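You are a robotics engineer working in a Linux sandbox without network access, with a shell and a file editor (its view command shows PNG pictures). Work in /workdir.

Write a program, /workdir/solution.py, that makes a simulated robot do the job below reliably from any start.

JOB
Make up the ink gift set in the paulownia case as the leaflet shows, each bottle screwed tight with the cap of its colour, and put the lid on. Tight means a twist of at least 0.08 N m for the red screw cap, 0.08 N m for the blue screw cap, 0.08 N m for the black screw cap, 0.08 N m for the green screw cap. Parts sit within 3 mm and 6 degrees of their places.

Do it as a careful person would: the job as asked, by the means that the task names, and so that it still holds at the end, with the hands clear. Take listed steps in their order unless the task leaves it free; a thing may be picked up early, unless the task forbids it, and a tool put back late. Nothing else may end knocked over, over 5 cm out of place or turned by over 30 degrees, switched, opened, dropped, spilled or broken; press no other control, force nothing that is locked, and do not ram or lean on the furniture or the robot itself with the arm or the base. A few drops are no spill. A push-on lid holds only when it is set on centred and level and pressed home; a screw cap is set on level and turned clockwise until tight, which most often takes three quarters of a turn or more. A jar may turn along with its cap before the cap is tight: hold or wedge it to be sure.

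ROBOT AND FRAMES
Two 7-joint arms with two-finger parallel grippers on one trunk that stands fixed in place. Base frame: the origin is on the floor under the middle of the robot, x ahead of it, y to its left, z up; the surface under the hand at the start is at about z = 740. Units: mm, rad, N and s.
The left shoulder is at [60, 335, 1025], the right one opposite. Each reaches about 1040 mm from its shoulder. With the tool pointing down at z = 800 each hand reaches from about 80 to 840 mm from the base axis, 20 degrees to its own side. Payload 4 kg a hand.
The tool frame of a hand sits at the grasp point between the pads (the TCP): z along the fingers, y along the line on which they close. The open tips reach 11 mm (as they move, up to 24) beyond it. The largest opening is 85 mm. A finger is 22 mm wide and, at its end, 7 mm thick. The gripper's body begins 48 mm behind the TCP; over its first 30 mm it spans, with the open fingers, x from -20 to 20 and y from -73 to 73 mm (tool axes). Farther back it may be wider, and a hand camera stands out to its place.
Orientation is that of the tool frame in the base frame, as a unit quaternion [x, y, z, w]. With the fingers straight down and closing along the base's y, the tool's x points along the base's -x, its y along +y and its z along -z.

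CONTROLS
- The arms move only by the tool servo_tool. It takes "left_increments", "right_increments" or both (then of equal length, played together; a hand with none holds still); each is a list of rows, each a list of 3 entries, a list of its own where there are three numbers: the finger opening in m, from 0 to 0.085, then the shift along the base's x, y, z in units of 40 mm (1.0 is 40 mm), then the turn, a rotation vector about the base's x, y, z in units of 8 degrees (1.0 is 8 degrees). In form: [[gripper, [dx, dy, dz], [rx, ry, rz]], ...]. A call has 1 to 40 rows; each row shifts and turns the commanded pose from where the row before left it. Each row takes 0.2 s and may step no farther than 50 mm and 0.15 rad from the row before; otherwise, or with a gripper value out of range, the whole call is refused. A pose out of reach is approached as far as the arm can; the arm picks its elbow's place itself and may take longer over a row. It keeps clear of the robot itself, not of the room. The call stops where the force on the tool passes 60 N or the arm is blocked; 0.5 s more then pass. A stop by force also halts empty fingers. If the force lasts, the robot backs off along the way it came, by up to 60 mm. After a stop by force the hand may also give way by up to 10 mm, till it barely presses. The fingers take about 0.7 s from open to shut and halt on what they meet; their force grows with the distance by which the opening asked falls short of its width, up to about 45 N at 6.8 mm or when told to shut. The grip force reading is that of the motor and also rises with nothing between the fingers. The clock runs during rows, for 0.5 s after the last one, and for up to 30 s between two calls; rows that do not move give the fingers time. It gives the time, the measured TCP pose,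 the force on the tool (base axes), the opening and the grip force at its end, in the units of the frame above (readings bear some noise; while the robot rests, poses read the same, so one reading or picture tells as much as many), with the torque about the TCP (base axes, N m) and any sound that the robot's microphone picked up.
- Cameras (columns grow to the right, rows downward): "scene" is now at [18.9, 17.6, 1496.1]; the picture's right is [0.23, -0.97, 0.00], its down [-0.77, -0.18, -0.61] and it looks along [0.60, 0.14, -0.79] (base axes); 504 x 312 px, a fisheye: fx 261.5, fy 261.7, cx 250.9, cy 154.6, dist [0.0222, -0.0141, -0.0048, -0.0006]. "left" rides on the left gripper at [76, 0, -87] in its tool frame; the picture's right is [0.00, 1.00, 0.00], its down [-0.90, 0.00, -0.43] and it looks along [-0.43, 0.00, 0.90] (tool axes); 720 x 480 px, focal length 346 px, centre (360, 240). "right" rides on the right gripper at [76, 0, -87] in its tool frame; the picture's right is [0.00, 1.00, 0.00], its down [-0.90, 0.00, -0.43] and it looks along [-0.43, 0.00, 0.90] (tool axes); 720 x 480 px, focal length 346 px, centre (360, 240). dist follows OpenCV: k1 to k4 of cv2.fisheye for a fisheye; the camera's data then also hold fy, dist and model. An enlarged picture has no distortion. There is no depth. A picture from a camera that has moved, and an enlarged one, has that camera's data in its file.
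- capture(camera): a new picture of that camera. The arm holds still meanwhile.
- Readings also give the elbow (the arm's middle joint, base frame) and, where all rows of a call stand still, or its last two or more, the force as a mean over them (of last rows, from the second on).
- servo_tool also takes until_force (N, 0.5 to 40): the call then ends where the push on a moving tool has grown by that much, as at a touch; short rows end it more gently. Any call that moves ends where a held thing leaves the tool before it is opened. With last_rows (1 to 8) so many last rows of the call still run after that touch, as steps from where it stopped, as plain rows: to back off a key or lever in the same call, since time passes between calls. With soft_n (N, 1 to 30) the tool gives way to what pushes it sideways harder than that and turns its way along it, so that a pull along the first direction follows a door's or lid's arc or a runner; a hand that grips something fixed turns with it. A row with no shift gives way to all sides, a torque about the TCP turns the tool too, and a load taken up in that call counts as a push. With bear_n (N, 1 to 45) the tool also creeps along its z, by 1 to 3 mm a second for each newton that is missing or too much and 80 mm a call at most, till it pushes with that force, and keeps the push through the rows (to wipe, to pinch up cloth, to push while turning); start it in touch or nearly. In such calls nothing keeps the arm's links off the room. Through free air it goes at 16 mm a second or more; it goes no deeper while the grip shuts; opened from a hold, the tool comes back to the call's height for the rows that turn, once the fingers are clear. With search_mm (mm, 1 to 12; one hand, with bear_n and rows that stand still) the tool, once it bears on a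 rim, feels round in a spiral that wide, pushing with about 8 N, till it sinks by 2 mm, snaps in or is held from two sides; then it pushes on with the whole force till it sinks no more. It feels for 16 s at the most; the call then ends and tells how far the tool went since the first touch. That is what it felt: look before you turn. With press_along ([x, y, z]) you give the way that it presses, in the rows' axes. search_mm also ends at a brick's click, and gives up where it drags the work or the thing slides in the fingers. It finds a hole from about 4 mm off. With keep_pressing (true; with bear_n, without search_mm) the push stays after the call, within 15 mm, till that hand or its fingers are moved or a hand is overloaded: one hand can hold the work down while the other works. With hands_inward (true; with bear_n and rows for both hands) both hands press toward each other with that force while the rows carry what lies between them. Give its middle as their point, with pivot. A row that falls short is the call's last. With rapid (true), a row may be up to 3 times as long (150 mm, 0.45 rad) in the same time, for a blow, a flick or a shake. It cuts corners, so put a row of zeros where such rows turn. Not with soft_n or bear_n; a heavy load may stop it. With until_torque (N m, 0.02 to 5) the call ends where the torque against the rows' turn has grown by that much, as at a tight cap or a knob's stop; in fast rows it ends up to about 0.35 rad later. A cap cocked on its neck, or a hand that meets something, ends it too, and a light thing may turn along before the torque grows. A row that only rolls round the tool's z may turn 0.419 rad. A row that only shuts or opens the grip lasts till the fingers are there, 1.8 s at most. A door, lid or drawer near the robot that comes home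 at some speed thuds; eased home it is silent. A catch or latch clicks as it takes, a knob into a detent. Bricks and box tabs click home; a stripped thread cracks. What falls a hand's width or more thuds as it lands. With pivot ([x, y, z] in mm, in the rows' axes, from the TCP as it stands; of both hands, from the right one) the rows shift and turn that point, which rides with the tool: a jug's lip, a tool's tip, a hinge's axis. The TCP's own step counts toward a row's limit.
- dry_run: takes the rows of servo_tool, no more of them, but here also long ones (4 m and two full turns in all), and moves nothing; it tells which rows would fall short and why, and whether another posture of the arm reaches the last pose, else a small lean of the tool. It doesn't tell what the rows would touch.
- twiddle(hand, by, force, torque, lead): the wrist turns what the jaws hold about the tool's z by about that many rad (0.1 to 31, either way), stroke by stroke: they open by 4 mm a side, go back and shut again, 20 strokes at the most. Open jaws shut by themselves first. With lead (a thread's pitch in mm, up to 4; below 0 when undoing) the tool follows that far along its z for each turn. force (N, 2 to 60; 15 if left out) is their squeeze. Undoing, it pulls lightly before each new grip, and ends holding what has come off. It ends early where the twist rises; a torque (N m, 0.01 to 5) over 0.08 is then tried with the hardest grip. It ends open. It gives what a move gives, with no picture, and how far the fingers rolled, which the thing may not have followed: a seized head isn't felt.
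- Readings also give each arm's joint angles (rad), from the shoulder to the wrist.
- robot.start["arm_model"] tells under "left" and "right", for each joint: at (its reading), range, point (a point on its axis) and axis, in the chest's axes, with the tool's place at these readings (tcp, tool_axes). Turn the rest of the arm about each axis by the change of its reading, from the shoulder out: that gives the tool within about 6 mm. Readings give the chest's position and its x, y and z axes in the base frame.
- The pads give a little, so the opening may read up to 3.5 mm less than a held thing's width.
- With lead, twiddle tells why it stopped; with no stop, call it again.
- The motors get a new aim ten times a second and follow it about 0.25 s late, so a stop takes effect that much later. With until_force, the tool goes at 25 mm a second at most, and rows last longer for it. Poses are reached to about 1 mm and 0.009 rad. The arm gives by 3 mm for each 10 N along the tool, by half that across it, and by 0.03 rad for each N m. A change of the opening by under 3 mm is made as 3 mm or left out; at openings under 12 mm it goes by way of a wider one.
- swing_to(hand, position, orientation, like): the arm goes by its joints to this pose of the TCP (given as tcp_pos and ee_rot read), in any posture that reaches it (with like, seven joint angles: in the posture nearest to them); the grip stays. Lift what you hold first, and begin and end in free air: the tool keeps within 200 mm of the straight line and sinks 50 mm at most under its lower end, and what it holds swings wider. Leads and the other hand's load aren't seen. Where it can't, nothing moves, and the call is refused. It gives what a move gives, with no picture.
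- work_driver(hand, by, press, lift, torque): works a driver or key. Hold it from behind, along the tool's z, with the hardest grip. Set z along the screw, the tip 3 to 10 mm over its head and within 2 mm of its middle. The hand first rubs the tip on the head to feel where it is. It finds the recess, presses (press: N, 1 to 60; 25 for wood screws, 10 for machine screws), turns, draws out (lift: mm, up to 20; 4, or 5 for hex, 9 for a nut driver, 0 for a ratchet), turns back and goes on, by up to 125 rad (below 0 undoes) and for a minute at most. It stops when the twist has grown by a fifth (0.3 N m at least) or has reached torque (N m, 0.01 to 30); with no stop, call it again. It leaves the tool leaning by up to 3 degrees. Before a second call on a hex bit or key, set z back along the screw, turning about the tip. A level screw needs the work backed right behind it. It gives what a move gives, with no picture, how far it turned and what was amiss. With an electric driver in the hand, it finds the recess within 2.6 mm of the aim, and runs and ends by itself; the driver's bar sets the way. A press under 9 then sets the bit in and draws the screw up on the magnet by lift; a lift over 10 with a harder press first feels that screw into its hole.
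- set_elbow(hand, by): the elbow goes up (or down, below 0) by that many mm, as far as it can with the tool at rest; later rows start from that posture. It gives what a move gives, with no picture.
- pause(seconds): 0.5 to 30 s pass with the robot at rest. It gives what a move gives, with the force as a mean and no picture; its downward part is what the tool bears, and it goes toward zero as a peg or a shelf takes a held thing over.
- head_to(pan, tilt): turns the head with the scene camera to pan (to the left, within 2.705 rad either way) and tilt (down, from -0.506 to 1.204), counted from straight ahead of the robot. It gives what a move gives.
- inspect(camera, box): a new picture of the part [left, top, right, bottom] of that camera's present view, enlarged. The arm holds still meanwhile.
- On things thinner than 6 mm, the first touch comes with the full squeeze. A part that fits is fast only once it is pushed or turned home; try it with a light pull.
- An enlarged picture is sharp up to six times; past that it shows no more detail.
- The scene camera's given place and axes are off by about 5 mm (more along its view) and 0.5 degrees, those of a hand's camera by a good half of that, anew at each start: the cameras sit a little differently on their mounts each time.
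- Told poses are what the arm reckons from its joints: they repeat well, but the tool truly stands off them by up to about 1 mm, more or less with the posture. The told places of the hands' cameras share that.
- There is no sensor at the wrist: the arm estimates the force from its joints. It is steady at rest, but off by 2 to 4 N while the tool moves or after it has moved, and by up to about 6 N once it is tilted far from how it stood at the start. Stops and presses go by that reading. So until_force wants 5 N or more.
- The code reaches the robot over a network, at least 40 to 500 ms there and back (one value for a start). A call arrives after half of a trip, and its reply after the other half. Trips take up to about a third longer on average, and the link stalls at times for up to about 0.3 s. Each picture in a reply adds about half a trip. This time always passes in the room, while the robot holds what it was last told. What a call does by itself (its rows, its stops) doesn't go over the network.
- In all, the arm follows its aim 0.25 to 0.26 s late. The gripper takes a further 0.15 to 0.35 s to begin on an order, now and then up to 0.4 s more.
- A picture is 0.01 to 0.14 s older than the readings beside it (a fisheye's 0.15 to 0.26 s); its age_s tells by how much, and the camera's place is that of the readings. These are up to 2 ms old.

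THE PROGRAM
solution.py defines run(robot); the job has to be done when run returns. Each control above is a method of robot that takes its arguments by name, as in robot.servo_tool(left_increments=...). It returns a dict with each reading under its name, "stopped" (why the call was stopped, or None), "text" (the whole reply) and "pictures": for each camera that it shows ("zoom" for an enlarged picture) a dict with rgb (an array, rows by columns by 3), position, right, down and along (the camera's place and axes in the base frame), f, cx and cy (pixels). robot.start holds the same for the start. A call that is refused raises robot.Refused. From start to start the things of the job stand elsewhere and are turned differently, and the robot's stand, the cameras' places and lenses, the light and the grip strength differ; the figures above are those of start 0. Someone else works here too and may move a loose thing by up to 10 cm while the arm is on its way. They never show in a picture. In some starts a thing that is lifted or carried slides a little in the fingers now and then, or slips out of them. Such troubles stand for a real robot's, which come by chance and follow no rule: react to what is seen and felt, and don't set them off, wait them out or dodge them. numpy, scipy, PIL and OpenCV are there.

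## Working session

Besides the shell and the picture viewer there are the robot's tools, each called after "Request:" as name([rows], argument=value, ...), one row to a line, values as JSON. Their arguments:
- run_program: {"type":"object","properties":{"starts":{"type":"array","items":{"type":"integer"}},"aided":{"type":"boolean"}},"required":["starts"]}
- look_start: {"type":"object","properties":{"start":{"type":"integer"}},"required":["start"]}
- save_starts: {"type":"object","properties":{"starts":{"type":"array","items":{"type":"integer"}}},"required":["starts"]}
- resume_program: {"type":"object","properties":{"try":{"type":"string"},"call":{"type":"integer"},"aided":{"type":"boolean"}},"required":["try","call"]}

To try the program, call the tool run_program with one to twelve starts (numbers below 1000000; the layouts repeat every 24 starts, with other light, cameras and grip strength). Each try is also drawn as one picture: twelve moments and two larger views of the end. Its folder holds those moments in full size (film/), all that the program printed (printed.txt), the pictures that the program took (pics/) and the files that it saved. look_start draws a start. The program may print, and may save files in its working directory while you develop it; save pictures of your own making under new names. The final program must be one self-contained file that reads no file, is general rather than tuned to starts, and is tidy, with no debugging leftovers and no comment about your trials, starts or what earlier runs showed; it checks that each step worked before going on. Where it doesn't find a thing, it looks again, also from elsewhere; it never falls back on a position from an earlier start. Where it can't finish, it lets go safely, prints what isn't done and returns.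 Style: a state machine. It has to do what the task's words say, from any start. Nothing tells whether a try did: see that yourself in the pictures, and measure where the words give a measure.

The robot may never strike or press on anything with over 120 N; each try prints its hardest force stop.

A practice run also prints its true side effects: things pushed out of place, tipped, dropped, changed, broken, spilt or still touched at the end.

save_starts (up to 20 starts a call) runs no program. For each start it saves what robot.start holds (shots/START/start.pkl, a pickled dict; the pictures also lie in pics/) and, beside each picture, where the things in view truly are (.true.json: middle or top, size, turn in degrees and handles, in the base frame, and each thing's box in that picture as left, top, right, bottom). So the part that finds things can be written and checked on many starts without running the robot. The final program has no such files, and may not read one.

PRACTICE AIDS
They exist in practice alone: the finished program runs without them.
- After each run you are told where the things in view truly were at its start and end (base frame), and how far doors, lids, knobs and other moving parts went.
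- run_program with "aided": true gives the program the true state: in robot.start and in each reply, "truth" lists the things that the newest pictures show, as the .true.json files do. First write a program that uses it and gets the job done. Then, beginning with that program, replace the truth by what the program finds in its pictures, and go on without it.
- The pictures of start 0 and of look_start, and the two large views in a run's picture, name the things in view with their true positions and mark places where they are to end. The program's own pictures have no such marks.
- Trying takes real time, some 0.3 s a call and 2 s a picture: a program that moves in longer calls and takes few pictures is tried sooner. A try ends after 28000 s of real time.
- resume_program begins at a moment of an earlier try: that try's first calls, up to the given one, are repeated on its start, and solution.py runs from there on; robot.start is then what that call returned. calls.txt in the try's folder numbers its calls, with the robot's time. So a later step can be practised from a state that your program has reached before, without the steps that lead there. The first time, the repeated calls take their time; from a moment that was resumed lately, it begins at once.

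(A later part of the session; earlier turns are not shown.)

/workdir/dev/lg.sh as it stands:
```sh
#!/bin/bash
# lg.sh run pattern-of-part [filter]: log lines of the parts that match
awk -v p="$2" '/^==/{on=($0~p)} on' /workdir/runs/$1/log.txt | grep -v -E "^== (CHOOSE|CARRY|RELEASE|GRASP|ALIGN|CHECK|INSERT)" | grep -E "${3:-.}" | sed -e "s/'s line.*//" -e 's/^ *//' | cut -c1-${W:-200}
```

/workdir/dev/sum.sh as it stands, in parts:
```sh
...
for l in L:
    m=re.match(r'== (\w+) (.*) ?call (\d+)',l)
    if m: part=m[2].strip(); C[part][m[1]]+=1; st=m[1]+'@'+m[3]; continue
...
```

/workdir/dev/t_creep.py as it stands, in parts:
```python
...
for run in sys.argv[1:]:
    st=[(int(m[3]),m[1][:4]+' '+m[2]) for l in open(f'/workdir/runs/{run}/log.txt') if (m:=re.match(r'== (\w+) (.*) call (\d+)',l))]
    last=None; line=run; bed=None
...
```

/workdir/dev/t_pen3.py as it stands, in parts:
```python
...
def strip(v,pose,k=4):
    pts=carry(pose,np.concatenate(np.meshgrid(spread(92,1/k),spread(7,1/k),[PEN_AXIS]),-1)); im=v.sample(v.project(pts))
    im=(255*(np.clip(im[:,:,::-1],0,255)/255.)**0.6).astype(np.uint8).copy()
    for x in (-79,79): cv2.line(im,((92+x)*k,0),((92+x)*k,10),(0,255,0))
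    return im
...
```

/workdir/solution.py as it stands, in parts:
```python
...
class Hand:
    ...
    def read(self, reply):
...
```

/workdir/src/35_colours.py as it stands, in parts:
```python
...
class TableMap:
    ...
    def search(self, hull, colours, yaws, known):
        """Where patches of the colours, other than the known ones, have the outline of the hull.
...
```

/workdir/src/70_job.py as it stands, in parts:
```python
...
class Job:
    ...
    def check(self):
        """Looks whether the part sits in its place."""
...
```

Request:
run_program(starts=[36,37,38,39,40,41,42,43,44,45,46,47], aided=true)

```text
start 36: the program ran to its end; ended at 1972 s after 1135 calls; force stops 0; side effects: none; picture: runs/024_start36/film.png
truly, at the start (base frame, mm): long divider middle [737.0, 438.0, 763.0], turned -87.0 degrees; short divider middle [689.0, 525.0, 763.0], turned 3.0 degrees; short divider middle [692.0, 466.0, 763.0], turned 3.0 degrees; short divider middle [694.0, 406.0, 763.0], turned 3.0 degrees; short divider middle [697.0, 346.0, 763.0], turned 3.0 degrees; square red ink bottle middle [772.0, 140.0, 765.0], turned -135.0 degrees; square blue ink bottle middle [573.0, 379.0, 765.0], turned 33.0 degrees; square black ink bottle middle [576.0, 276.0, 765.0], turned 55.0 degrees; square green ink bottle middle [546.0, 584.0, 765.0], turned -51.0 degrees; porcelain rinse cup middle [335.0, -321.0, 764.0], turned -98.0 degrees; flocked pen bed middle [566.0, -211.0, 752.0], turned -63.0 degrees; gift glass pen middle [663.0, 88.0, 757.0], turned -84.0 degrees; paulownia case lid middle [720.0, -213.0, 766.0], turned 91.0 degrees; red screw cap middle [454.0, -43.0, 748.0], turned -52.0 degrees; blue screw cap middle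 [806.0, -200.0, 748.0], turned 100.0 degrees; black screw cap middle [438.0, 96.0, 748.0], turned -93.0 degrees
truly, at the end (base frame, mm): long divider middle [561.0, 97.0, 760.0], turned -89.0 degrees; short divider middle [534.0, 170.0, 760.0], turned 1.0 degrees; short divider middle [536.0, 121.0, 760.0], turned 1.0 degrees; short divider middle [537.0, 72.0, 760.0], turned 1.0 degrees; short divider middle [538.0, 23.0, 760.0], turned 1.0 degrees; square red ink bottle middle [535.0, 194.0, 770.0], turned -89.0 degrees; square blue ink bottle middle [535.0, 146.0, 770.0], turned -89.0 degrees; square black ink bottle middle [536.0, 97.0, 770.0], turned -91.0 degrees; square green ink bottle middle [537.0, 48.0, 770.0], turned -89.0 degrees; porcelain rinse cup middle [314.0, -338.0, 760.0], turned -44.0 degrees; flocked pen bed middle [581.0, 98.0, 757.0], turned -89.0 degrees; gift glass pen middle [581.0, 99.0, 767.0], turned -89.0 degrees; paulownia case lid middle [720.0, -213.0, 766.0], turned 91.0 degrees; red screw cap middle [535.0, 194.0, 791.0], turned -6.0 degrees; black screw cap middle [536.0, 97.0, 791.0], turned 66.0 degrees; green screw cap middle [730.0, 62.0, 748.0], turned 54.0 degrees
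solution.py:1186: RuntimeWarning: invalid value encountered in arccos
  elbow = np.arccos(min(1.0, (away @ away - UPPER_ARM ** 2 - FOREARM ** 2) / (2 * UPPER_ARM * FOREARM)))
  r = _umath_linalg.det(a, signature=signature)

start 37: the program ran to its end; ended at 2249 s after 1155 calls; force stops 0; side effects: none; picture: runs/024_start37/film.png
truly, at the start (base frame, mm): long divider middle [742.0, 349.0, 763.0], turned -86.0 degrees; short divider middle [692.0, 436.0, 763.0], turned 4.0 degrees; short divider middle [700.0, 316.0, 763.0], turned 4.0 degrees; short divider middle [704.0, 256.0, 763.0], turned 4.0 degrees; square red ink bottle middle [597.0, 276.0, 765.0], turned 163.0 degrees; square blue ink bottle middle [390.0, -34.0, 765.0], turned 103.0 degrees; square black ink bottle middle [666.0, 121.0, 765.0], turned -20.0 degrees; square green ink bottle middle [418.0, 316.0, 765.0], turned 38.0 degrees; porcelain rinse cup middle [431.0, -240.0, 764.0], turned 133.0 degrees; flocked pen bed middle [449.0, -327.0, 752.0], turned 8.0 degrees; gift glass pen middle [705.0, -48.0, 757.0], turned -59.0 degrees; paulownia case lid middle [701.0, -422.0, 766.0], turned 106.0 degrees; red screw cap middle [536.0, -218.0, 748.0], turned 34.0 degrees; blue screw cap middle [463.0, 65.0, 748.0], turned -162.0 degrees; black screw cap middle [329.0, -400.0, 748.0], turned 138.0 degrees; green screw cap middle [648.0, -252.0, 748.0], turned -98.0 degrees
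truly, at the end (base frame, mm): paulownia case lid middle [556.0, -1.0, 794.0], turned -90.0 degrees; blue screw cap middle [463.0, 65.0, 748.0], turned -162.0 degrees; green screw cap middle [648.0, -252.0, 748.0], turned -98.0 degrees
Not done: blue cap, green cap

start 38: the program ran to its end; ended at 987 s after 531 calls; force stops 0; side effects: none; picture: runs/024_start38/film.png
truly, at the start (base frame, mm): long divider middle [707.0, 279.0, 763.0], turned -103.0 degrees; short divider middle [684.0, 377.0, 763.0], turned -13.0 degrees; short divider middle [671.0, 319.0, 763.0], turned -13.0 degrees; short divider middle [657.0, 260.0, 763.0], turned -13.0 degrees; short divider middle [643.0, 202.0, 763.0], turned -13.0 degrees; square red ink bottle middle [494.0, 298.0, 765.0], turned -142.0 degrees; square blue ink bottle middle [317.0, 257.0, 765.0], turned -49.0 degrees; square black ink bottle middle [522.0, 213.0, 765.0], turned -128.0 degrees; square green ink bottle middle [431.0, 65.0, 765.0], turned -62.0 degrees; porcelain rinse cup middle [480.0, -335.0, 764.0], turned 108.0 degrees; flocked pen bed middle [555.0, -419.0, 752.0], turned -84.0 degrees; gift glass pen middle [670.0, -99.0, 757.0], turned -83.0 degrees; paulownia case lid middle [684.0, -347.0, 766.0], turned -83.0 degrees; red screw cap middle [431.0, -472.0, 748.0], turned 0.0 degrees; blue screw cap middle [450.0, -154.0, 748.0], turned 122.0 degrees; black screw cap middle [789.0, -320.0, 748.0], turned -139.0 degrees
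truly, at the end (base frame, mm): long divider middle [535.0, 3.0, 760.0], turned -96.0 degrees; short divider middle [519.0, 79.0, 760.0], turned -6.0 degrees; short divider middle [513.0, 30.0, 760.0], turned -7.0 degrees; short divider middle [508.0, -18.0, 760.0], turned -7.0 degrees; short divider middle [502.0, -67.0, 760.0], turned -7.0 degrees; square red ink bottle middle [494.0, 298.0, 765.0], turned -142.0 degrees; square blue ink bottle middle [317.0, 257.0, 765.0], turned -49.0 degrees; square black ink bottle middle [522.0, 213.0, 765.0], turned -128.0 degrees; square green ink bottle middle [431.0, 65.0, 765.0], turned -62.0 degrees; porcelain rinse cup middle [465.0, -336.0, 764.0], turned 108.0 degrees; flocked pen bed middle [508.0, -379.0, 752.0], turned -83.0 degrees; gift glass pen middle [564.0, 4.0, 749.0], turned 177.0 degrees; paulownia case lid middle [576.0, -363.0, 766.0], turned -83.0 degrees; red screw cap middle [431.0, -472.0, 748.0], turned 0.0 degrees; blue screw cap middle [450.0, -154.0, 748.0], turned 122.0 degrees; green screw cap middle [482.0, -250.0, 748.0], turned -105.0 degrees

start 39: the program ran to its end; ended at 2623 s after 1286 calls; force stops 0; side effects: none; picture: runs/024_start39/film.png
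truly, at the start (base frame, mm): long divider middle [720.0, 259.0, 763.0], turned -81.0 degrees; short divider middle [663.0, 341.0, 763.0], turned 9.0 degrees; short divider middle [672.0, 282.0, 763.0], turned 9.0 degrees; short divider middle [681.0, 223.0, 763.0], turned 9.0 degrees; short divider middle [690.0, 163.0, 763.0], turned 9.0 degrees; square red ink bottle middle [811.0, 287.0, 765.0], turned 151.0 degrees; square blue ink bottle middle [668.0, 12.0, 765.0], turned 174.0 degrees; square black ink bottle middle [582.0, 209.0, 765.0], turned -77.0 degrees; square green ink bottle middle [448.0, 213.0, 765.0], turned 120.0 degrees; porcelain rinse cup middle [396.0, -195.0, 764.0], turned -27.0 degrees; flocked pen bed middle [603.0, -460.0, 752.0], turned 85.0 degrees; gift glass pen middle [701.0, -146.0, 757.0], turned -65.0 degrees; paulownia case lid middle [787.0, -515.0, 766.0], turned 47.0 degrees; red screw cap middle [698.0, -258.0, 748.0], turned -18.0 degrees; blue screw cap middle [497.0, -381.0, 748.0], turned -58.0 degrees; black screw cap middle [526.0, -503.0, 748.0], turned 29.0 degrees
truly, at the end (base frame, mm): long divider middle [552.0, -101.0, 760.0], turned -90.0 degrees; short divider middle [526.0, -28.0, 760.0], turned 0.0 degrees; short divider middle [527.0, -76.0, 760.0], turned 0.0 degrees; short divider middle [527.0, -126.0, 760.0], turned 0.0 degrees; short divider middle [528.0, -175.0, 760.0], turned 1.0 degrees; square red ink bottle middle [527.0, -4.0, 770.0], turned -89.0 degrees; square blue ink bottle middle [527.0, -52.0, 770.0], turned -90.0 degrees; square black ink bottle middle [527.0, -101.0, 770.0], turned -92.0 degrees; square green ink bottle middle [527.0, -149.0, 770.0], turned -90.0 degrees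; porcelain rinse cup middle [528.0, -199.0, 769.0], turned 168.0 degrees; flocked pen bed middle [572.0, -101.0, 757.0], turned -90.0 degrees; gift glass pen middle [571.0, -99.0, 767.0], turned -89.0 degrees; paulownia case lid middle [547.0, -101.0, 794.0], turned -90.0 degrees; red screw cap middle [527.0, -4.0, 791.0], turned 162.0 degrees; blue screw cap middle [497.0, -381.0, 748.0], turned -58.0 degrees; green screw cap middle [557.0, -302.0, 748.0], turned -50.0 degrees
Not done: blue cap, green cap

start 40: the program ran to its end; ended at 2735 s after 1332 calls; force stops 0; side effects: none; picture: runs/024_start40/film.png
truly, at the start (base frame, mm): long divider middle [766.0, 251.0, 763.0], turned -88.0 degrees; short divider middle [719.0, 340.0, 763.0], turned 2.0 degrees; short divider middle [723.0, 220.0, 763.0], turned 2.0 degrees; short divider middle [725.0, 160.0, 763.0], turned 2.0 degrees; square red ink bottle middle [689.0, 456.0, 765.0], turned -115.0 degrees; square blue ink bottle middle [429.0, 36.0, 765.0], turned -20.0 degrees; square black ink bottle middle [569.0, 458.0, 765.0], turned 65.0 degrees; square green ink bottle middle [474.0, 470.0, 765.0], turned -105.0 degrees; porcelain rinse cup middle [532.0, -243.0, 764.0], turned -111.0 degrees; flocked pen bed middle [612.0, -226.0, 752.0], turned -99.0 degrees; gift glass pen middle [745.0, -37.0, 757.0], turned -99.0 degrees; paulownia case lid middle [819.0, -281.0, 766.0], turned -7.0 degrees; red screw cap middle [596.0, -378.0, 748.0], turned 109.0 degrees; blue screw cap middle [493.0, 11.0, 748.0], turned 148.0 degrees; black screw cap middle [426.0, -39.0, 748.0], turned -146.0 degrees; paulownia case middle [600.0, 50.0, 758.0], turned -90.0 degrees
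truly, at the end (base frame, mm): long divider middle [615.0, 48.0, 760.0], turned -89.0 degrees; short divider middle [589.0, 121.0, 760.0], turned 0.0 degrees; short divider middle [590.0, 73.0, 760.0], turned 0.0 degrees; short divider middle [590.0, 24.0, 760.0], turned 0.0 degrees; short divider middle [591.0, -26.0, 760.0], turned 0.0 degrees; square red ink bottle middle [590.0, 145.0, 770.0], turned -91.0 degrees; square blue ink bottle middle [590.0, 97.0, 770.0], turned -90.0 degrees; square black ink bottle middle [591.0, 48.0, 770.0], turned -91.0 degrees; square green ink bottle middle [592.0, 0.0, 770.0], turned -90.0 degrees; flocked pen bed middle [635.0, 48.0, 757.0], turned -89.0 degrees; gift glass pen middle [634.0, 49.0, 767.0], turned -89.0 degrees; paulownia case lid middle [610.0, 48.0, 794.0], turned -89.0 degrees; red screw cap middle [590.0, 145.0, 791.0], turned -26.0 degrees; blue screw cap middle [493.0, 11.0, 748.0], turned 148.0 degrees; green screw cap middle [688.0, -57.0, 748.0], turned 150.0 degrees
Not done: blue cap, green cap

start 41: the program ran to its end; ended at 3041 s after 1491 calls; force stops 0; side effects: none; picture: runs/024_start41/film.png
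truly, at the start (base frame, mm): long divider middle [740.0, 236.0, 763.0], turned -90.0 degrees; short divider middle [696.0, 326.0, 763.0], turned 0.0 degrees; short divider middle [696.0, 266.0, 763.0], turned 0.0 degrees; short divider middle [697.0, 206.0, 763.0], turned 0.0 degrees; short divider middle [697.0, 146.0, 763.0], turned 0.0 degrees; square red ink bottle middle [609.0, 484.0, 765.0], turned -22.0 degrees; square blue ink bottle middle [406.0, 310.0, 765.0], turned -168.0 degrees; square black ink bottle middle [543.0, 361.0, 765.0], turned 133.0 degrees; square green ink bottle middle [545.0, 214.0, 765.0], turned -69.0 degrees; porcelain rinse cup middle [740.0, -33.0, 764.0], turned 127.0 degrees; flocked pen bed middle [594.0, -338.0, 752.0], turned -91.0 degrees; gift glass pen middle [646.0, -32.0, 757.0], turned -101.0 degrees; paulownia case lid middle [704.0, -320.0, 766.0], turned 90.0 degrees; red screw cap middle [439.0, -167.0, 748.0], turned 129.0 degrees; blue screw cap middle [503.0, -299.0, 748.0], turned -20.0 degrees; black screw cap middle [386.0, -327.0, 748.0], turned 7.0 degrees
truly, at the end (base frame, mm): long divider middle [629.0, 99.0, 746.0], turned -79.0 degrees; short divider middle [532.0, 82.0, 760.0], turned -7.0 degrees; short divider middle [530.0, 34.0, 760.0], turned -7.0 degrees; short divider middle [521.0, -16.0, 760.0], turned -9.0 degrees; short divider middle [650.0, 151.0, 764.0], turned -148.0 degrees; square blue ink bottle middle [529.0, 58.0, 770.0], turned -97.0 degrees; square black ink bottle middle [527.0, 8.0, 770.0], turned -104.0 degrees; square green ink bottle middle [519.0, -41.0, 770.0], turned -98.0 degrees; porcelain rinse cup middle [513.0, -89.0, 769.0], turned -26.0 degrees; gift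 glass pen middle [637.0, -14.0, 744.0], turned 168.0 degrees; paulownia case lid middle [543.0, 7.0, 794.0], turned -96.0 degrees; blue screw cap middle [503.0, -299.0, 748.0], turned -20.0 degrees; black screw cap middle [527.0, 8.0, 791.0], turned 62.0 degrees; green screw cap middle [582.0, -171.0, 748.0], turned -53.0 degrees
Not done: long divider, short divider 4, pen, blue cap, green cap

start 42: the program ran to its end; ended at 2933 s after 1499 calls; force stops 0; side effects: none; picture: runs/024_start42/film.png
truly, at the start (base frame, mm): long divider middle [771.0, 291.0, 763.0], turned -89.0 degrees; short divider middle [724.0, 380.0, 763.0], turned 1.0 degrees; short divider middle [726.0, 320.0, 763.0], turned 1.0 degrees; short divider middle [727.0, 260.0, 763.0], turned 1.0 degrees; short divider middle [729.0, 200.0, 763.0], turned 1.0 degrees; square red ink bottle middle [619.0, 278.0, 765.0], turned -39.0 degrees; square blue ink bottle middle [425.0, 117.0, 765.0], turned 93.0 degrees; square black ink bottle middle [750.0, 522.0, 765.0], turned 42.0 degrees; square green ink bottle middle [589.0, 488.0, 765.0], turned 16.0 degrees; porcelain rinse cup middle [792.0, -89.0, 764.0], turned 114.0 degrees; flocked pen bed middle [595.0, -451.0, 752.0], turned 93.0 degrees; gift glass pen middle [726.0, 49.0, 757.0], turned -57.0 degrees; paulownia case lid middle [771.0, -310.0, 766.0], turned -85.0 degrees; red screw cap middle [458.0, -128.0, 748.0], turned 52.0 degrees; blue screw cap middle [397.0, -211.0, 748.0], turned 71.0 degrees; black screw cap middle [512.0, -46.0, 748.0], turned 166.0 degrees
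truly, at the end (base frame, mm): long divider middle [679.0, 111.0, 743.0], turned -90.0 degrees; porcelain rinse cup middle [592.0, -95.0, 769.0], turned 0.0 degrees; paulownia case lid middle [611.0, 2.0, 794.0], turned -90.0 degrees; blue screw cap middle [397.0, -211.0, 748.0], turned 71.0 degrees; black screw cap middle [432.0, 0.0, 748.0], turned 0.0 degrees; green screw cap middle [509.0, 76.0, 748.0], turned -35.0 degrees
Giving up: PRESENT keeps failing.
Not done: long divider, pen, blue cap, black cap, green cap

start 43: the program ran to its end; ended at 2772 s after 1483 calls; force stops 0; side effects: none; picture: runs/024_start43/film.png
truly, at the start (base frame, mm): long divider middle [786.0, 321.0, 763.0], turned -91.0 degrees; short divider middle [744.0, 412.0, 763.0], turned -1.0 degrees; short divider middle [742.0, 292.0, 763.0], turned -1.0 degrees; short divider middle [741.0, 232.0, 763.0], turned -1.0 degrees; square red ink bottle middle [376.0, 437.0, 765.0], turned 26.0 degrees; square blue ink bottle middle [754.0, 124.0, 765.0], turned -86.0 degrees; square black ink bottle middle [555.0, 360.0, 765.0], turned 129.0 degrees; square green ink bottle middle [650.0, 238.0, 765.0], turned -13.0 degrees; porcelain rinse cup middle [545.0, -273.0, 764.0], turned 46.0 degrees; flocked pen bed middle [412.0, -168.0, 752.0], turned -96.0 degrees; gift glass pen middle [705.0, -68.0, 757.0], turned -102.0 degrees; paulownia case lid middle [747.0, -386.0, 766.0], turned -156.0 degrees; red screw cap middle [435.0, -336.0, 748.0], turned -52.0 degrees; blue screw cap middle [771.0, -119.0, 748.0], turned -16.0 degrees; black screw cap middle [669.0, -240.0, 748.0], turned 178.0 degrees; green screw cap middle [740.0, -199.0, 748.0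], turned 92.0 degrees
truly, at the end (base frame, mm): long divider middle [604.0, -1.0, 760.0], turned -89.0 degrees; short divider middle [577.0, 72.0, 760.0], turned 1.0 degrees; short divider middle [579.0, 23.0, 760.0], turned 1.0 degrees; short divider middle [579.0, -26.0, 760.0], turned -179.0 degrees; short divider middle [581.0, -75.0, 760.0], turned 1.0 degrees; square red ink bottle middle [577.0, 96.0, 770.0], turned -88.0 degrees; square blue ink bottle middle [578.0, 48.0, 770.0], turned -89.0 degrees; square black ink bottle middle [579.0, -1.0, 770.0], turned -90.0 degrees; square green ink bottle middle [581.0, -50.0, 770.0], turned -89.0 degrees; porcelain rinse cup middle [581.0, -100.0, 769.0], turned 79.0 degrees; flocked pen bed middle [624.0, -1.0, 757.0], turned -88.0 degrees; gift glass pen middle [684.0, -45.0, 744.0], turned -99.0 degrees; paulownia case lid middle [389.0, -44.0, 766.0], turned -95.0 degrees; red screw cap middle [577.0, 96.0, 791.0], turned -99.0 degrees; black screw cap middle [579.0, -1.0, 791.0], turned 175.0 degrees
Not done: pen, blue cap, green cap, lid

start 44: the program ran to its end; ended at 3559 s after 1791 calls; force stops 0; side effects: none; picture: runs/024_start44/film.png
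truly, at the start (base frame, mm): long divider middle [674.0, 340.0, 763.0], turned -82.0 degrees; short divider middle [618.0, 423.0, 763.0], turned 8.0 degrees; short divider middle [626.0, 364.0, 763.0], turned 8.0 degrees; short divider middle [634.0, 304.0, 763.0], turned 8.0 degrees; short divider middle [642.0, 245.0, 763.0], turned 8.0 degrees; square red ink bottle middle [780.0, 260.0, 765.0], turned -25.0 degrees; square blue ink bottle middle [448.0, 169.0, 765.0], turned -29.0 degrees; square black ink bottle middle [731.0, 120.0, 765.0], turned 87.0 degrees; square green ink bottle middle [433.0, 332.0, 765.0], turned 106.0 degrees; porcelain rinse cup middle [423.0, -181.0, 764.0], turned 103.0 degrees; flocked pen bed middle [524.0, -310.0, 752.0], turned -80.0 degrees; gift glass pen middle [692.0, 5.0, 757.0], turned -120.0 degrees; paulownia case lid middle [674.0, -287.0, 766.0], turned 90.0 degrees; red screw cap middle [436.0, 41.0, 748.0], turned 144.0 degrees; blue screw cap middle [441.0, -22.0, 748.0], turned 5.0 degrees; black screw cap middle [398.0, -84.0, 748.0], turned 17.0 degrees
truly, at the end (base frame, mm): long divider middle [572.0, 6.0, 760.0], turned 94.0 degrees; short divider middle [542.0, 78.0, 760.0], turned 3.0 degrees; short divider middle [545.0, 30.0, 760.0], turned 3.0 degrees; short divider middle [549.0, -19.0, 760.0], turned 3.0 degrees; short divider middle [552.0, -68.0, 760.0], turned 3.0 degrees; square red ink bottle middle [542.0, 102.0, 770.0], turned -87.0 degrees; square blue ink bottle middle [400.0, 141.0, 761.0], turned 77.0 degrees; square black ink bottle middle [547.0, 5.0, 770.0], turned -86.0 degrees; square green ink bottle middle [550.0, -43.0, 770.0], turned -87.0 degrees; porcelain rinse cup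 middle [554.0, -92.0, 769.0], turned -168.0 degrees; flocked pen bed middle [596.0, 8.0, 762.0], turned -86.0 degrees; gift glass pen middle [351.0, 57.0, 744.0], turned 4.0 degrees; paulownia case lid middle [567.0, 6.0, 794.0], turned -86.0 degrees; red screw cap middle [542.0, 102.0, 791.0], turned -37.0 degrees; blue screw cap middle [433.0, -16.0, 748.0], turned 3.0 degrees; black screw cap middle [547.0, 5.0, 791.0], turned 74.0 degrees
Giving up: PRESENT keeps failing.
Not done: pen bed, pen, blue bottle, blue cap, green cap

start 45: the program ran to its end; ended at 1923 s after 1051 calls; force stops 0; side effects: none; picture: runs/024_start45/film.png
truly, at the start (base frame, mm): long divider middle [708.0, 285.0, 763.0], turned -83.0 degrees; short divider middle [661.0, 310.0, 763.0], turned 7.0 degrees; short divider middle [668.0, 250.0, 763.0], turned 7.0 degrees; short divider middle [676.0, 190.0, 763.0], turned 7.0 degrees; square red ink bottle middle [452.0, -105.0, 765.0], turned -15.0 degrees; square blue ink bottle middle [324.0, 306.0, 765.0], turned 35.0 degrees; square black ink bottle middle [434.0, 40.0, 765.0], turned 122.0 degrees; square green ink bottle middle [353.0, 121.0, 765.0], turned 170.0 degrees; porcelain rinse cup middle [277.0, -279.0, 764.0], turned 116.0 degrees; flocked pen bed middle [586.0, -353.0, 752.0], turned -84.0 degrees; gift glass pen middle [709.0, 2.0, 757.0], turned -80.0 degrees; paulownia case lid middle [688.0, -290.0, 766.0], turned -90.0 degrees; red screw cap middle [487.0, -352.0, 748.0], turned 12.0 degrees; blue screw cap middle [342.0, -185.0, 748.0], turned 116.0 degrees; black screw cap middle [469.0, -402.0, 748.0], turned 93.0 degrees; green screw cap middle [497.0, -252.0, 748.0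], turned 119.0 degrees
truly, at the end (base frame, mm): long divider middle [554.0, 1.0, 760.0], turned -90.0 degrees; short divider middle [529.0, 74.0, 760.0], turned 0.0 degrees; short divider middle [529.0, 26.0, 760.0], turned 0.0 degrees; short divider middle [528.0, -23.0, 760.0], turned 0.0 degrees; short divider middle [528.0, -73.0, 760.0], turned -1.0 degrees; square red ink bottle middle [530.0, 99.0, 770.0], turned -93.0 degrees; square blue ink bottle middle [529.0, 50.0, 770.0], turned -90.0 degrees; square black ink bottle middle [529.0, 1.0, 770.0], turned -90.0 degrees; square green ink bottle middle [529.0, -47.0, 770.0], turned -90.0 degrees; porcelain rinse cup middle [529.0, -97.0, 769.0], turned -95.0 degrees; flocked pen bed middle [573.0, 1.0, 757.0], turned -90.0 degrees; gift glass pen middle [573.0, 2.0, 767.0], turned -90.0 degrees; paulownia case lid middle [549.0, 1.0, 794.0], turned -90.0 degrees; red screw cap middle [530.0, 99.0, 791.0], turned 173.0 degrees; blue screw cap middle [342.0, -185.0, 748.0], turned 116.0 degrees; black screw cap middle [529.0, 1.0, 791.0], turned -68.0 degrees
Not done: blue cap, green cap

start 46: the program ran to its end; ended at 1913 s after 1100 calls; force stops 0; side effects: none; picture: runs/024_start46/film.png
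truly, at the start (base frame, mm): long divider middle [802.0, 197.0, 763.0], turned -91.0 degrees; short divider middle [758.0, 168.0, 763.0], turned -1.0 degrees; short divider middle [757.0, 108.0, 763.0], turned -1.0 degrees; square red ink bottle middle [537.0, 275.0, 765.0], turned -106.0 degrees; square blue ink bottle middle [676.0, 448.0, 765.0], turned -85.0 degrees; square black ink bottle middle [434.0, 77.0, 765.0], turned 111.0 degrees; square green ink bottle middle [440.0, 253.0, 765.0], turned -82.0 degrees; porcelain rinse cup middle [662.0, -184.0, 764.0], turned -55.0 degrees; flocked pen bed middle [552.0, -280.0, 752.0], turned -94.0 degrees; gift glass pen middle [700.0, -42.0, 757.0], turned -107.0 degrees; paulownia case lid middle [798.0, -396.0, 766.0], turned -106.0 degrees; red screw cap middle [474.0, -351.0, 748.0], turned -175.0 degrees; blue screw cap middle [444.0, -221.0, 748.0], turned 131.0 degrees; black screw cap middle [622.0, -461.0, 748.0], turned -112.0 degrees; green screw cap middle [488.0, -55.0, 748.0], turned 42.0 degrees; paulownia case middle [600.0, 0.0, 758.0], turned -90.0 degrees
truly, at the end (base frame, mm): paulownia case lid middle [603.0, 1.0, 794.0], turned -90.0 degrees; blue screw cap middle [444.0, -221.0, 748.0], turned 131.0 degrees; black screw cap middle [584.0, 2.0, 791.0], turned 81.0 degrees; green screw cap middle [488.0, -55.0, 748.0], turned 42.0 degrees
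Not done: blue cap, green cap

start 47: the program ran to its end; ended at 2882 s after 1601 calls; force stops 0; side effects: none; picture: runs/024_start47/film.png
truly, at the start (base frame, mm): long divider middle [708.0, 314.0, 763.0], turned -115.0 degrees; short divider middle [706.0, 414.0, 763.0], turned -25.0 degrees; short divider middle [681.0, 360.0, 763.0], turned -25.0 degrees; short divider middle [655.0, 306.0, 763.0], turned -25.0 degrees; short divider middle [630.0, 251.0, 763.0], turned -25.0 degrees; square red ink bottle middle [484.0, 208.0, 765.0], turned 151.0 degrees; square blue ink bottle middle [478.0, -65.0, 765.0], turned 144.0 degrees; square black ink bottle middle [441.0, 358.0, 765.0], turned -119.0 degrees; square green ink bottle middle [455.0, 105.0, 765.0], turned 143.0 degrees; porcelain rinse cup middle [794.0, -80.0, 764.0], turned 32.0 degrees; flocked pen bed middle [633.0, -457.0, 752.0], turned -73.0 degrees; gift glass pen middle [707.0, 35.0, 757.0], turned -98.0 degrees; paulownia case lid middle [756.0, -360.0, 766.0], turned -91.0 degrees; red screw cap middle [702.0, -142.0, 748.0], turned 170.0 degrees; blue screw cap middle [409.0, -89.0, 748.0], turned -130.0 degrees; black screw cap middle [536.0, -218.0, 748.0], turned -91.0 degrees
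truly, at the end (base frame, mm): long divider middle [641.0, -53.0, 760.0], turned 87.0 degrees; short divider middle [620.0, 22.0, 760.0], turned -3.0 degrees; short divider middle [618.0, -27.0, 760.0], turned -3.0 degrees; square red ink bottle middle [622.0, 46.0, 770.0], turned -93.0 degrees; square blue ink bottle middle [619.0, -3.0, 770.0], turned -93.0 degrees; square black ink bottle middle [618.0, -51.0, 770.0], turned -93.0 degrees; porcelain rinse cup middle [611.0, -149.0, 769.0], turned 108.0 degrees; flocked pen bed middle [661.0, -55.0, 757.0], turned -93.0 degrees; gift glass pen middle [696.0, 12.0, 744.0], turned 1.0 degrees; paulownia case lid middle [636.0, -53.0, 794.0], turned -93.0 degrees; red screw cap middle [622.0, 46.0, 791.0], turned -10.0 degrees; blue screw cap middle [409.0, -89.0, 748.0], turned -130.0 degrees; black screw cap middle [430.0, 1.0, 748.0], turned -77.0 degrees; green screw cap middle [451.0, -202.0, 748.0], turned -10.0 degrees
Giving up: PRESENT keeps failing.
Not done: pen, blue cap, black cap, green cap
```

```bash
cd /workdir; cp -r src src_024; cat > dev/flow.py <<'E'
# flow.py RUNPREFIX: the states of each part that had a mishap
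import sys,re,glob,os
for r in sorted(glob.glob(f'/workdir/runs/{sys.argv[1]}*')):
    print('####',os.path.basename(r)); P={}; part=''; wide=''
    for l in open(r+'/log.txt'):
        m=re.match(r'== (\w+) (.*) ?call (\d+)',l)
        if m:
            part=m[2].strip()
            if m[1] not in('CHOOSE','RELEASE','ALIGN'): P.setdefault(part,[]).append(m[1][:5].lower()+('@'+m[3] if m[1] in('EXAMINE',) else ''))
        elif 'WIDE' in l: wide=l.strip()
        else:
            m=re.search('SLIP|INTERRUPTED|NOT TAKEN|Traceback|SKIPPED|REFUSED|blocked|crack',l)
            if m: P.setdefault(part,[]).append(m[0].upper())
    for p,s in P.items():
        t=' '.join(s).replace('find grasp present SLIP ','').replace('screw check brace check regri screw check regri screw check regri screw check','SCREWED')
        if re.search('exami|searc|SKIP|INTERR|TRACE|REFUS|find_',t):
            ok=re.fullmatch(r'(find grasp stage SLIP )?exami@\d+ grasp (hand_ )?(stage (find|exami@\d+) grasp )?prese inser (check( press)?|SCREWED)',t.replace('find grasp prese SLIP ',''))
            if ok: print('  ',p,'ok',ok[2] or '',end=';')
            else: print('\n  *',p+':',t.replace('find grasp prese SLIP ',''))
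    print(wide)
E
python3 dev/flow.py 024; for k in 36 38; do tail -12 runs/024_start$k/log.txt | cut -c1-200; done
```

```text
#### 024_start36
   long divider ok hand_ ;   short divider 1 ok ;   pen bed ok ;
  * pen: exami@411 grasp NOT TAKEN exami@434 grasp NOT TAKEN exami@458 grasp prese inser check
   red bottle ok ;   red cap ok hand_ ;
  * black cap: exami@962 check brace check regri screw check regri screw check regri screw check regri screw check

  * cup: exami@1119 grasp TRACEBACK

#### 024_start37
   short divider 2 ok ;   pen bed ok ;   pen ok ;   green bottle ok ;   red cap ok hand_ ;   black cap ok ;   cup ok ;
  * lid: exami@1066 check exami@1094 grasp prese inser check press
WIDE [71.8, 344.0, 1444.9] [35.9, -559.9, 1376.9]
#### 024_start38
   long divider ok ;
  * pen bed: exami@292 grasp SLIP exami@321 grasp NOT TAKEN exami@350 grasp NOT TAKEN exami@379 grasp NOT TAKEN exami@408 SKIPPED

  * pen: exami@424 grasp prese inser check exami@469 grasp NOT TAKEN exami@494 check find_ check exami@531 TRACEBACK

#### 024_start39
   long divider ok hand_ ;   short divider 1 ok ;   short divider 3 ok hand_ ;   short divider 4 ok ;   pen bed ok ;   pen ok ;   red cap ok hand_ ;   black cap ok ;   lid ok ;
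#### 024_start40
   long divider ok ;
  * short divider 2: exami@165 grasp hand_ prese SLIP exami@213 grasp hand_ prese inser prese inser check
   pen bed ok ;   pen ok ;   blue bottle ok ;   black bottle ok hand_ ;   green bottle ok ;   red cap ok ;   black cap ok ;   cup ok ;   lid ok ;
#### 024_start41

  * long divider: exami@66 grasp NOT TAKEN exami@92 grasp NOT TAKEN exami@119 grasp NOT TAKEN exami@147 grasp NOT TAKEN exami@174 SKIPPED

  * short divider 4: exami@299 grasp searc find grasp exami@327 grasp searc SKIPPED

  * pen bed: exami@355 grasp hand_ stage find grasp prese inser prese inser stage find grasp prese inser check

  * pen: exami@636 grasp NOT TAKEN exami@664 grasp NOT TAKEN exami@689 grasp NOT TAKEN exami@715 grasp NOT TAKEN exami@740 SKIPPED

  * red bottle: find grasp prese find_ prese inser check
   blue bottle ok ;
  * green bottle: find grasp searc find grasp prese inser check
   red cap ok ;
  * black cap: exami@1148 grasp exami@1174 grasp prese inser SCREWED
   cup ok ;   lid ok ;
#### 024_start42

  * long divider: exami@63 grasp searc find grasp exami@95 grasp searc SKIPPED
   pen bed ok ;
  * pen: exami@339 grasp NOT TAKEN exami@363 grasp NOT TAKEN exami@387 grasp prese inser check exami@433 grasp NOT TAKEN exami@457 SKIPPED
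   green bottle ok ;
  * red cap: exami@680 grasp prese inser SCREWED press

  * black cap: find grasp prese inser prese inser stage find grasp prese inser prese inser stage find grasp prese inser prese inser stage find grasp prese inser prese inser stage find grasp prese inser prese inser stage find grasp prese finis SKIPPED
   cup ok hand_ ;   lid ok ;
#### 024_start43
   short divider 2 ok ;   short divider 3 ok ;   pen bed ok hand_ ;
  * pen: exami@417 grasp NOT TAKEN exami@442 grasp NOT TAKEN exami@466 grasp NOT TAKEN exami@490 grasp NOT TAKEN exami@514 SKIPPED
   blue bottle ok ;   black bottle ok hand_ ;   red cap ok hand_ ;   black cap ok hand_ ;   cup ok hand_ ;
  * lid: exami@1429 grasp searc find grasp exami@1463 grasp searc SKIPPED
WIDE [379.0, 562.0, 1170.9] [425.9, -451.9, 1194.1]
#### 024_start44

  * long divider: exami@66 grasp SLIP exami@91 grasp hand_ prese inser prese inser check
   short divider 1 ok ;   short divider 2 ok ;   short divider 3 ok ;
  * pen bed: exami@559 grasp prese inser SLIP exami@593 grasp NOT TAKEN exami@621 grasp NOT TAKEN exami@651 grasp NOT TAKEN exami@680 SKIPPED

  * pen: exami@699 grasp prese inser prese inser prese inser prese inser prese inser prese inser prese inser prese inser prese inser prese finis SKIPPED

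  * red bottle: find grasp stage find grasp exami@1075 grasp prese inser check

  * blue bottle: exami@1164 grasp NOT TAKEN exami@1189 grasp NOT TAKEN exami@1214 grasp NOT TAKEN exami@1239 grasp NOT TAKEN exami@1264 SKIPPED
   black cap ok ;   cup ok ;   lid ok ;
#### 024_start45
   short divider 3 ok ;
  * red cap: exami@555 grasp exami@574 grasp prese inser SCREWED
   black cap ok ;   cup ok hand_ ;
#### 024_start46
   short divider 1 ok hand_ ;   pen bed ok ;
  * pen: exami@359 check
   green bottle ok ;   black cap ok hand_ ;   cup ok ;   lid ok ;WIDE [71.9, 348.9, 1444.9] [378.0, -567.9, 1163.0]
#### 024_start47

  * long divider: exami@67 grasp prese SLIP exami@91 grasp hand_ prese inser check
   short divider 1 ok ;   short divider 2 ok ;   short divider 4 ok hand_ ;   pen bed ok ;
  * pen: exami@503 grasp BLOCKED NOT TAKEN exami@535 grasp BLOCKED NOT TAKEN exami@560 grasp BLOCKED NOT TAKEN exami@586 grasp BLOCKED NOT TAKEN exami@613 SKIPPED

  * red bottle: exami@625 grasp prese find_ prese inser check

  * black bottle: find grasp searc find grasp prese inser check
   green bottle ok ;
  * black cap: exami@1014 grasp prese inser prese inser stage find grasp prese inser prese inser stage find grasp prese inser prese inser stage find grasp prese inser prese stage find grasp prese stage find grasp prese finis SKIPPED
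   cup ok hand_ ;   lid ok ;
                                            ~~~~~~~~~^^^^^^^^^^^^^^^^^^^^^^^^^^^^^^^^^^^^^
  File "solution.py", line 56, in rotvec_of
    return Rotation.from_matrix(pose[:3, :3]).as_rotvec()
           ~~~~~~~~~~~~~~~~~~~~^^^^^^^^^^^^^^
  File "scipy/spatial/transform/_rotation.pyx", line 1159, in scipy.spatial.transform._rotation.Rotation.from_matrix
    u, s, vh = gufunc(a, signature=signature)
               ~~~~~~^^^^^^^^^^^^^^^^^^^^^^^^
    raise LinAlgError("SVD did not converge")
numpy.linalg.LinAlgError: SVD did not converge

    state = getattr(self, state.name.lower())()
  File "solution.py", line 2238, in <lambda>
    Job.examine = lambda job: _skip(job) if job.visits[State.EXAMINE] > 4 else _examine0(job)
                                                                               ~~~~~~~~~^^^^^
  File "solution.py", line 1848, in examine
    part, spot = self.part, self.part.position
                            ^^^^^^^^^^^^^^^^^^
  File "solution.py", line 354, in position
    return self.pose[:3, 3]
           ~~~~~~~~~^^^^^^^
TypeError: 'NoneType' object is not subscriptable
```

```bash
cd /workdir; for k in 36 41 42 43 47; do echo "## $k"; W=150 dev/lg.sh 024_start$k "pen call" | grep -v -E "^(rough|anchor|register|ends|inhand|dip|seated|locate|==|TRUTH flock|front|examine)" | sed -n '5,14p'; done
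```

```text
## 36
SLIP [584.7 98.6 816.4 0.12 -0.01 -88.5]
TRUTH gift glass pen [634.0, 91.0, 744.0] -86.00 88
grasp left [633.5 85.4 761.6] 94.78 [0.00 0.00 0.00] True
refine [0.00 0.50 0.00 0.00 0.00 -0.50] 0.23 T:[-0.57 1.37 1.60] yaw 0.3 tilt 88 d158
NOT TAKEN 15.70 [-0.10 -1.10 9.00] [-0.49 2.66 7.00 -0.41 0.07 0.17]
TRUTH gift glass pen [634.0, 91.0, 744.0] -86.00 88
grasp left [633.5 83.7 762.0] 95.50 [-0.00 0.00 -0.00] True
refine [0.01 0.50 0.00 0.00 0.00 -1.00] 0.24 T:[-0.72 -0.26 2.04] yaw 0.5 tilt 88 d167
NOT TAKEN 15.10 [-1.20 -0.60 7.90] [-0.22 2.11 6.27 -0.49 -0.02 -0.21]
TRUTH gift glass pen [634.0, 91.0, 744.0] -86.00 88
## 41
SLIP [582.0 2.20 816.7 0.20 -0.19 -91.9]
TRUTH gift glass pen [623.0, -12.0, 744.0] 166.00 88
grasp right [623.4 -11.9 761.2] -101.34 [-0.00 0.00 -0.00] True
refine [-0.00 -0.50 0.00 0.00 0.00 0.00] 0.21 T:[1.28 7.10 1.24] yaw 92.7 tilt 88 d290
stopped in row 2 (right hand): FORCE
NOT TAKEN 15.10 [0.30 -1.60 0.70] [-0.05 0.47 13.7 0.13 -0.34 0.21]
TRUTH gift glass pen [626.0, -11.0, 744.0] 167.00 88
grasp right [625.7 -10.8 761.7] -101.75 [0.00 0.00 0.00] True
refine [0.00 0.00 0.00 0.00 0.00 0.50] 0.17 T:[1.09 7.07 1.77] yaw 91.8 tilt 88 d299
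stopped in row 3 (right hand): FORCE
## 42
SLIP [642.0 72.9 816.4 0.12 -0.16 -70.8]
TRUTH gift glass pen [687.0, 80.0, 747.0] -155.00 93
grasp left [692.9 60.1 762.4] 111.30 [-0.00 -0.00 -0.00] True
refine [0.00 0.00 0.00 0.00 0.00 0.00] 0.17 T:[3.36 -13.4 -0.61] yaw 86.3 tilt 93 d128
NOT TAKEN 15.20 [-3.00 1.90 9.00] [-0.68 0.70 6.44 0.03 -0.16 -0.20]
TRUTH gift glass pen [687.0, 79.0, 747.0] -156.00 93
grasp left [694.1 60.0 760.0] 110.25 [0.00 0.00 0.00] True
refine [0.02 -1.00 0.00 0.00 0.00 1.00] 0.16 T:[3.71 -12.8 -2.97] yaw 87.2 tilt 93 d129
NOT TAKEN 15.20 [-1.90 0.20 10.6] [-0.89 1.01 8.80 -0.09 0.06 -0.06]
TRUTH gift glass pen [688.0, 78.0, 747.0] -157.00 93
## 43
SLIP [644.0 -18.8 816.0 0.14 -0.38 -92.3]
TRUTH gift glass pen [684.0, -45.0, 744.0] -99.00 88
grasp right [682.0 -52.5 761.3] -98.82 [0.00 0.00 0.00] True
refine [0.00 0.00 0.00 0.00 0.00 0.50] 0.20 T:[-0.89 -0.61 1.34] yaw 0.7 tilt 88 d152
stopped in row 4 (right hand): FORCE
NOT TAKEN 14.70 [-1.40 -0.30 2.80] [-0.61 -1.69 8.67 0.31 -0.19 0.04]
TRUTH gift glass pen [684.0, -45.0, 744.0] -99.00 88
grasp right [682.0 -50.6 761.0] -97.69 [-0.00 0.00 -0.00] True
refine [0.00 0.50 0.00 0.00 0.00 -0.50] 0.23 T:[-0.61 1.27 1.01] yaw 0.8 tilt 88 d161
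NOT TAKEN 15.20 [-0.10 -2.00 11.4] [-0.72 -2.52 8.49 0.65 -0.05 0.00]
## 47
SLIP [640.9 -23.8 816.2 0.45 -0.06 -92.3]
TRUTH gift glass pen [657.0, 18.0, 744.0] 2.00 88
grasp left [657.9 9.00 762.8] 89.85 [0.00 0.00 0.00] True
refine [0.00 0.50 0.00 0.00 0.00 0.00] 0.24 T:[1.41 -2.00 2.83] yaw -92.1 tilt 88 d173
stops so far: 1 / stopped in row 4 (left hand): the arm was blocked; the commanded pose is now the measured one
stops so far: 1 / stopped in row 1 (left hand): the held thing left the tool; the commanded pose is now the measured one
NOT TAKEN 14.40 [0.90 0.70 3.80] [-2.99 7.05 33.1 -1.46 -0.32 0.15]
TRUTH gift glass pen [677.0, 16.0, 744.0] 1.00 88
grasp left [678.3 6.29 764.4] 89.28 [0.00 0.00 0.00] True
refine [-0.00 -0.50 0.00 0.00 0.00 0.00] 0.23 T:[0.84 -2.70 4.38] yaw -91.7 tilt 88 d179
```

```bash
cd /workdir; python3 - <<'E'
import re,glob,os
for r in sorted(glob.glob('/workdir/runs/0*')):
    b=os.path.basename(r)
    if not os.path.exists(r+'/log.txt') or 'practice only' in open(r+'/solution.py').read(): continue
    out=[]; part=''; n=0
    for l in open(r+'/log.txt'):
        m=re.match(r'== (\w+) (.*) ?call (\d+)',l)
        if m: part=m[2].strip(); st=m[1]; n+=st=='CHOOSE'
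        elif 'SLIP' in l: out.append(part+':'+st[:4]+l.split('SLIP')[1][:19])
    if n>8: print(b,n,' | '.join(out))
E
```

```text
009_start0 11 
010_start0 18 
010_start22 18 
010_start9 16 
012_start16 12 
012_start22 12 
012_start9 12 
016_start0 17 
016_start1 17 
016_start2 17 
016_start3 17 
016_start4 17 
016_start5 17 
017_start13 12 
017_start14 18 
017_start4 18 
017_start5 13 
017_start6 18 
017_start7 18 
019_start10 18 
019_start11 18 
019_start15 17 
019_start17 18 
019_start19 18 
019_start20 18 
019_start21 18 
019_start23 18 blue bottle:RECO [520.8 -39.3 814.9 | black bottle:RECO [456.4 317.3 816.3 | green bottle:RECO [470.1 82.4 816.0 
019_start8 18 
019_start9 18 
023_start36 18 
023_start37 18 pen bed:PRES [449.1 -326.8 761.
023_start38 18 
023_start39 18 blue bottle:GRAS [668.5 11.3 760.9 
023_start40 18 short divider 1:GRAS [718.6 338.2 767.9 | short divider 3:PRES [477.7 187.1 814.2 | short divider 4:PRES [481.5 75.9 815.5  | black bottle:GRAS [569.3 456.5 759.3
023_start41 18 pen bed:PRES [626.9 -246.1 811. | lid:GRAS [704.1 -320.2 760.
023_start42 18 
023_start43 18 
023_start44 18 
023_start45 18 
023_start46 18 
023_start47 18 short divider 4:PRES [313.4 8.87 813.8  | lid:PRES [756.4 -358.0 762.
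```

```bash
cd /workdir; f() { echo "## $1 $2"; W=150 dev/lg.sh 024_start$1 "$2" | grep -v -E "^(rough|anchor|register|ends|inhand|dip|seated|locate|==|front|examine|slots|orient|stopped)" | sed -n "$3p"; }; f 38 "pen bed" 4,16; f 41 "long div" 4,11; f 41 "short divider 4" 4,9; f 42 "long div" 4,6; f 43 lid 4,7; f 44 "pen bed" 7,18; f 44 "blue bottle" 4,11; cat dev/exrec.py dev/t_show.py
```

```text
## 38 pen bed

SLIP [592.4 -326.6 812.0 0.18 -0.20 -88.1]
TRUTH flocked pen bed [611.0, -365.0, 752.0] -80.00 0
grasp right [616.4 -401.4 779.4] 99.52 [0.88 -0.12 0.00] True
refine [0.37 -0.04 0.53 -0.00 -0.01 0.01] 0.84 T:[-0.13 -1.14 1.21] yaw -0.5 tilt 0 d112
closed 30.40 [1.90 -0.40 6.80] [-1.88 -2.38 7.73 1.68 -0.04 -0.20]
SLIP [606.1 -366.0 758.5 -0.72 0.91 -80.7]
TRUTH flocked pen bed [584.0, -370.0, 752.0] -83.00 0
grasp right [580.9 -348.3 779.6] 96.63 [1.22 -0.02 -0.00] True
refine [0.31 -0.16 0.43 -0.00 -0.00 -0.05] 0.88 T:[-0.14 -0.39 1.26] yaw -0.4 tilt 0 d119
NOT TAKEN 53.10 [-1.40 -0.20 5.20] [0.56 -4.92 5.87 2.03 0.02 -0.26]
TRUTH flocked pen bed [559.0, -372.0, 752.0] -83.00 0
grasp right [562.7 -408.5 779.8] 96.71 [0.88 -0.06 -0.00] True
## 41 long div
closed 4.70 [0.80 0.40 0.20] [0.21 0.10 0.24 0.09 0.08 -0.10]

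SLIP [582.1 50.4 812.7 0.19 0.19 -89.8]
TRUTH long divider [609.0, 97.0, 755.0] -89.00 0
grasp left [608.7 97.9 777.4] 90.72 [-0.61 0.15 0.00] True
refine [0.00 -0.60 0.01 0.00 0.00 0.05] 0.96 T:[0.10 0.85 -0.49] yaw 179.8 tilt 0 d009
NOT TAKEN 13.00 [-1.70 2.80 0.30] [-0.49 3.32 22.2 -0.53 0.07 0.12]
TRUTH long divider [609.0, 97.0, 755.0] -89.00 0
## 41 short divider 4
closed 4.70 [-0.10 0.60 -1.00] [-0.16 -0.10 0.23 0.22 0.13 0.07]

SLIP [593.9 157.8 813.2 -0.02 -0.24 -14.7]
TRUTH short divider [531.0, 73.0, 760.0] 0.00 0
TRUTH short divider [533.0, 23.0, 760.0] 0.00 0
TRUTH short divider [530.0, -25.0, 760.0] 0.00 0
## 42 long div
closed 4.80 [-0.40 1.20 1.70] [-0.24 -0.30 0.14 0.25 0.09 0.12]

SLIP [647.7 77.3 811.9 0.31 0.18 -89.7]
## 43 lid

SLIP [570.9 -16.1 811.7 -0.15 -0.02 -91.3]
TRUTH paulownia case lid [389.0, -44.0, 766.0] -95.00 180
grasp right [389.8 -51.6 804.2] -94.66 [0.02 0.00 -0.00] True
## 44 pen bed
grasp right [469.6 -109.5 777.8] -87.78 [0.69 -0.12 -0.00] True
refine [-0.53 -0.04 0.52 0.00 0.00 0.03] 0.89 T:[0.09 -0.07 -0.42] yaw 0.3 tilt 0 d282
closed 33.60 [0.40 -2.60 10.7] [-0.61 -3.21 6.05 0.93 -0.03 -0.31]
SLIP [567.0 -0.86 785.2 0.19 0.42 -86.8]
TRUTH flocked pen bed [573.0, -1.0, 762.0] -87.00 90
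grasp left [572.4 39.3 777.6] 93.58 [-0.00 0.00 -0.00] False
refine [0.50 0.03 0.25 0.00 0.57 -0.05] 0.99 T:[2.15 -0.23 -2.11] yaw 0.1 tilt 90 d303
NOT TAKEN 32.30 [0.00 0.50 1.40] [-0.14 0.03 15.2 0.08 -0.08 -0.01]
TRUTH flocked pen bed [573.0, -1.0, 762.0] -87.00 90
grasp left [572.7 39.2 777.5] 93.55 [-0.00 0.00 0.00] False
refine [0.95 0.01 -0.10 0.00 0.54 -0.04] 0.99 T:[2.11 -0.75 -2.22] yaw 0.0 tilt 90 d312
NOT TAKEN 32.30 [0.50 0.20 0.90] [-0.54 0.85 15.5 -0.32 -0.01 0.23]
## 44 blue bottle

SLIP [509.3 66.1 811.5 -0.11 0.19 -102.9]
TRUTH square blue ink bottle [400.0, 141.0, 761.0] 77.00 90
grasp left [525.8 55.3 789.8] 92.08 [-0.00 0.00 0.00] False
refine [2.31 2.52 -0.43 0.05 -0.16 -0.64] 0.55 T:[-0.12 -20.7 4.30] yaw 147.8 tilt 0 d395
NOT TAKEN 50.60 [-2.30 1.70 2.00] [0.26 0.69 7.03 -0.00 0.17 0.01]
TRUTH square blue ink bottle [400.0, 141.0, 761.0] 77.00 90
grasp left [526.4 54.2 785.1] 92.83 [-0.00 0.00 -0.00] False
# the distinct drops of some runs, with the truth of the dropped part
exec(open('/workdir/dev/lib.py').read())
def scene_from(r):
    s=Scene()
    for t,(p,k) in zip(s.things,r['things']): t.pose=p
    for t,(p,k) in zip(s.things,r['things']):
        if k: s.pack(t)
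    return s,next(t for t in s.things if t.name==r['name'])
def true_of(r):
    s,part=scene_from(r); key=part.name.rstrip(' 1234').split()+(['glass'] if part.name=='pen' else [])
    T=[t for t in r['truth'] if all(k in t['name'] for k in key)]
    O=[carry(o.pose,o.shape.middle()) for o in s.things if o is not part and o.kind is part.kind and o.pose is not None and part.kind is SHORT_DIVIDER]
    T=[t for t in T if all(norm(o-t['centre'])>8 for o in O)] or T
    return min(T,key=lambda t:norm(t['centre']-r['guess'][:3,3]),default=None)
def drops(prefixes):
    out=[]
    for run in [os.path.basename(d) for a in prefixes for d in sorted(glob.glob(f'/workdir/runs/{a}*'))]:
        last=None
        for i,r in enumerate(records(run,('examine',))):
            t=r['T']=true_of(r); r['id']=f'{run[:3]}.{run[9:]}.{i}'
            if t is None or last and last[0]==r['name'] and norm(np.array(last[1])-t['centre'])<5: continue
            last=(r['name'],t['centre']); out.append(r)
    return out
def pick(id):
    a,b,i=id.split('.'); r=records(f'{a}_start{b}',('examine',))[int(i)]; r['T']=true_of(r); r['id']=id; return r
exec(open('/workdir/dev/exrec.py').read())
ims=[]; K=[int(c) for c in os.environ.get('V','0123')]; size=int(os.environ.get('S',230))
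for a in sys.argv[1:]:
    r=pick(a); vs=rviews(r); L=max(np.ptp(kind_of(r['name']).shape.hull(),axis=0).max()*0.38,45)
    box=Shape().box(both(L),both(L),both(1))
    for k in K:
        im=crop(vs[k],box,frame(r['T']['centre']),size=size,draw=False); cv2.putText(im,a[4:],(2,12),0,0.45,(0,255,255)); ims.append(im)
sheet(ims,8)
```

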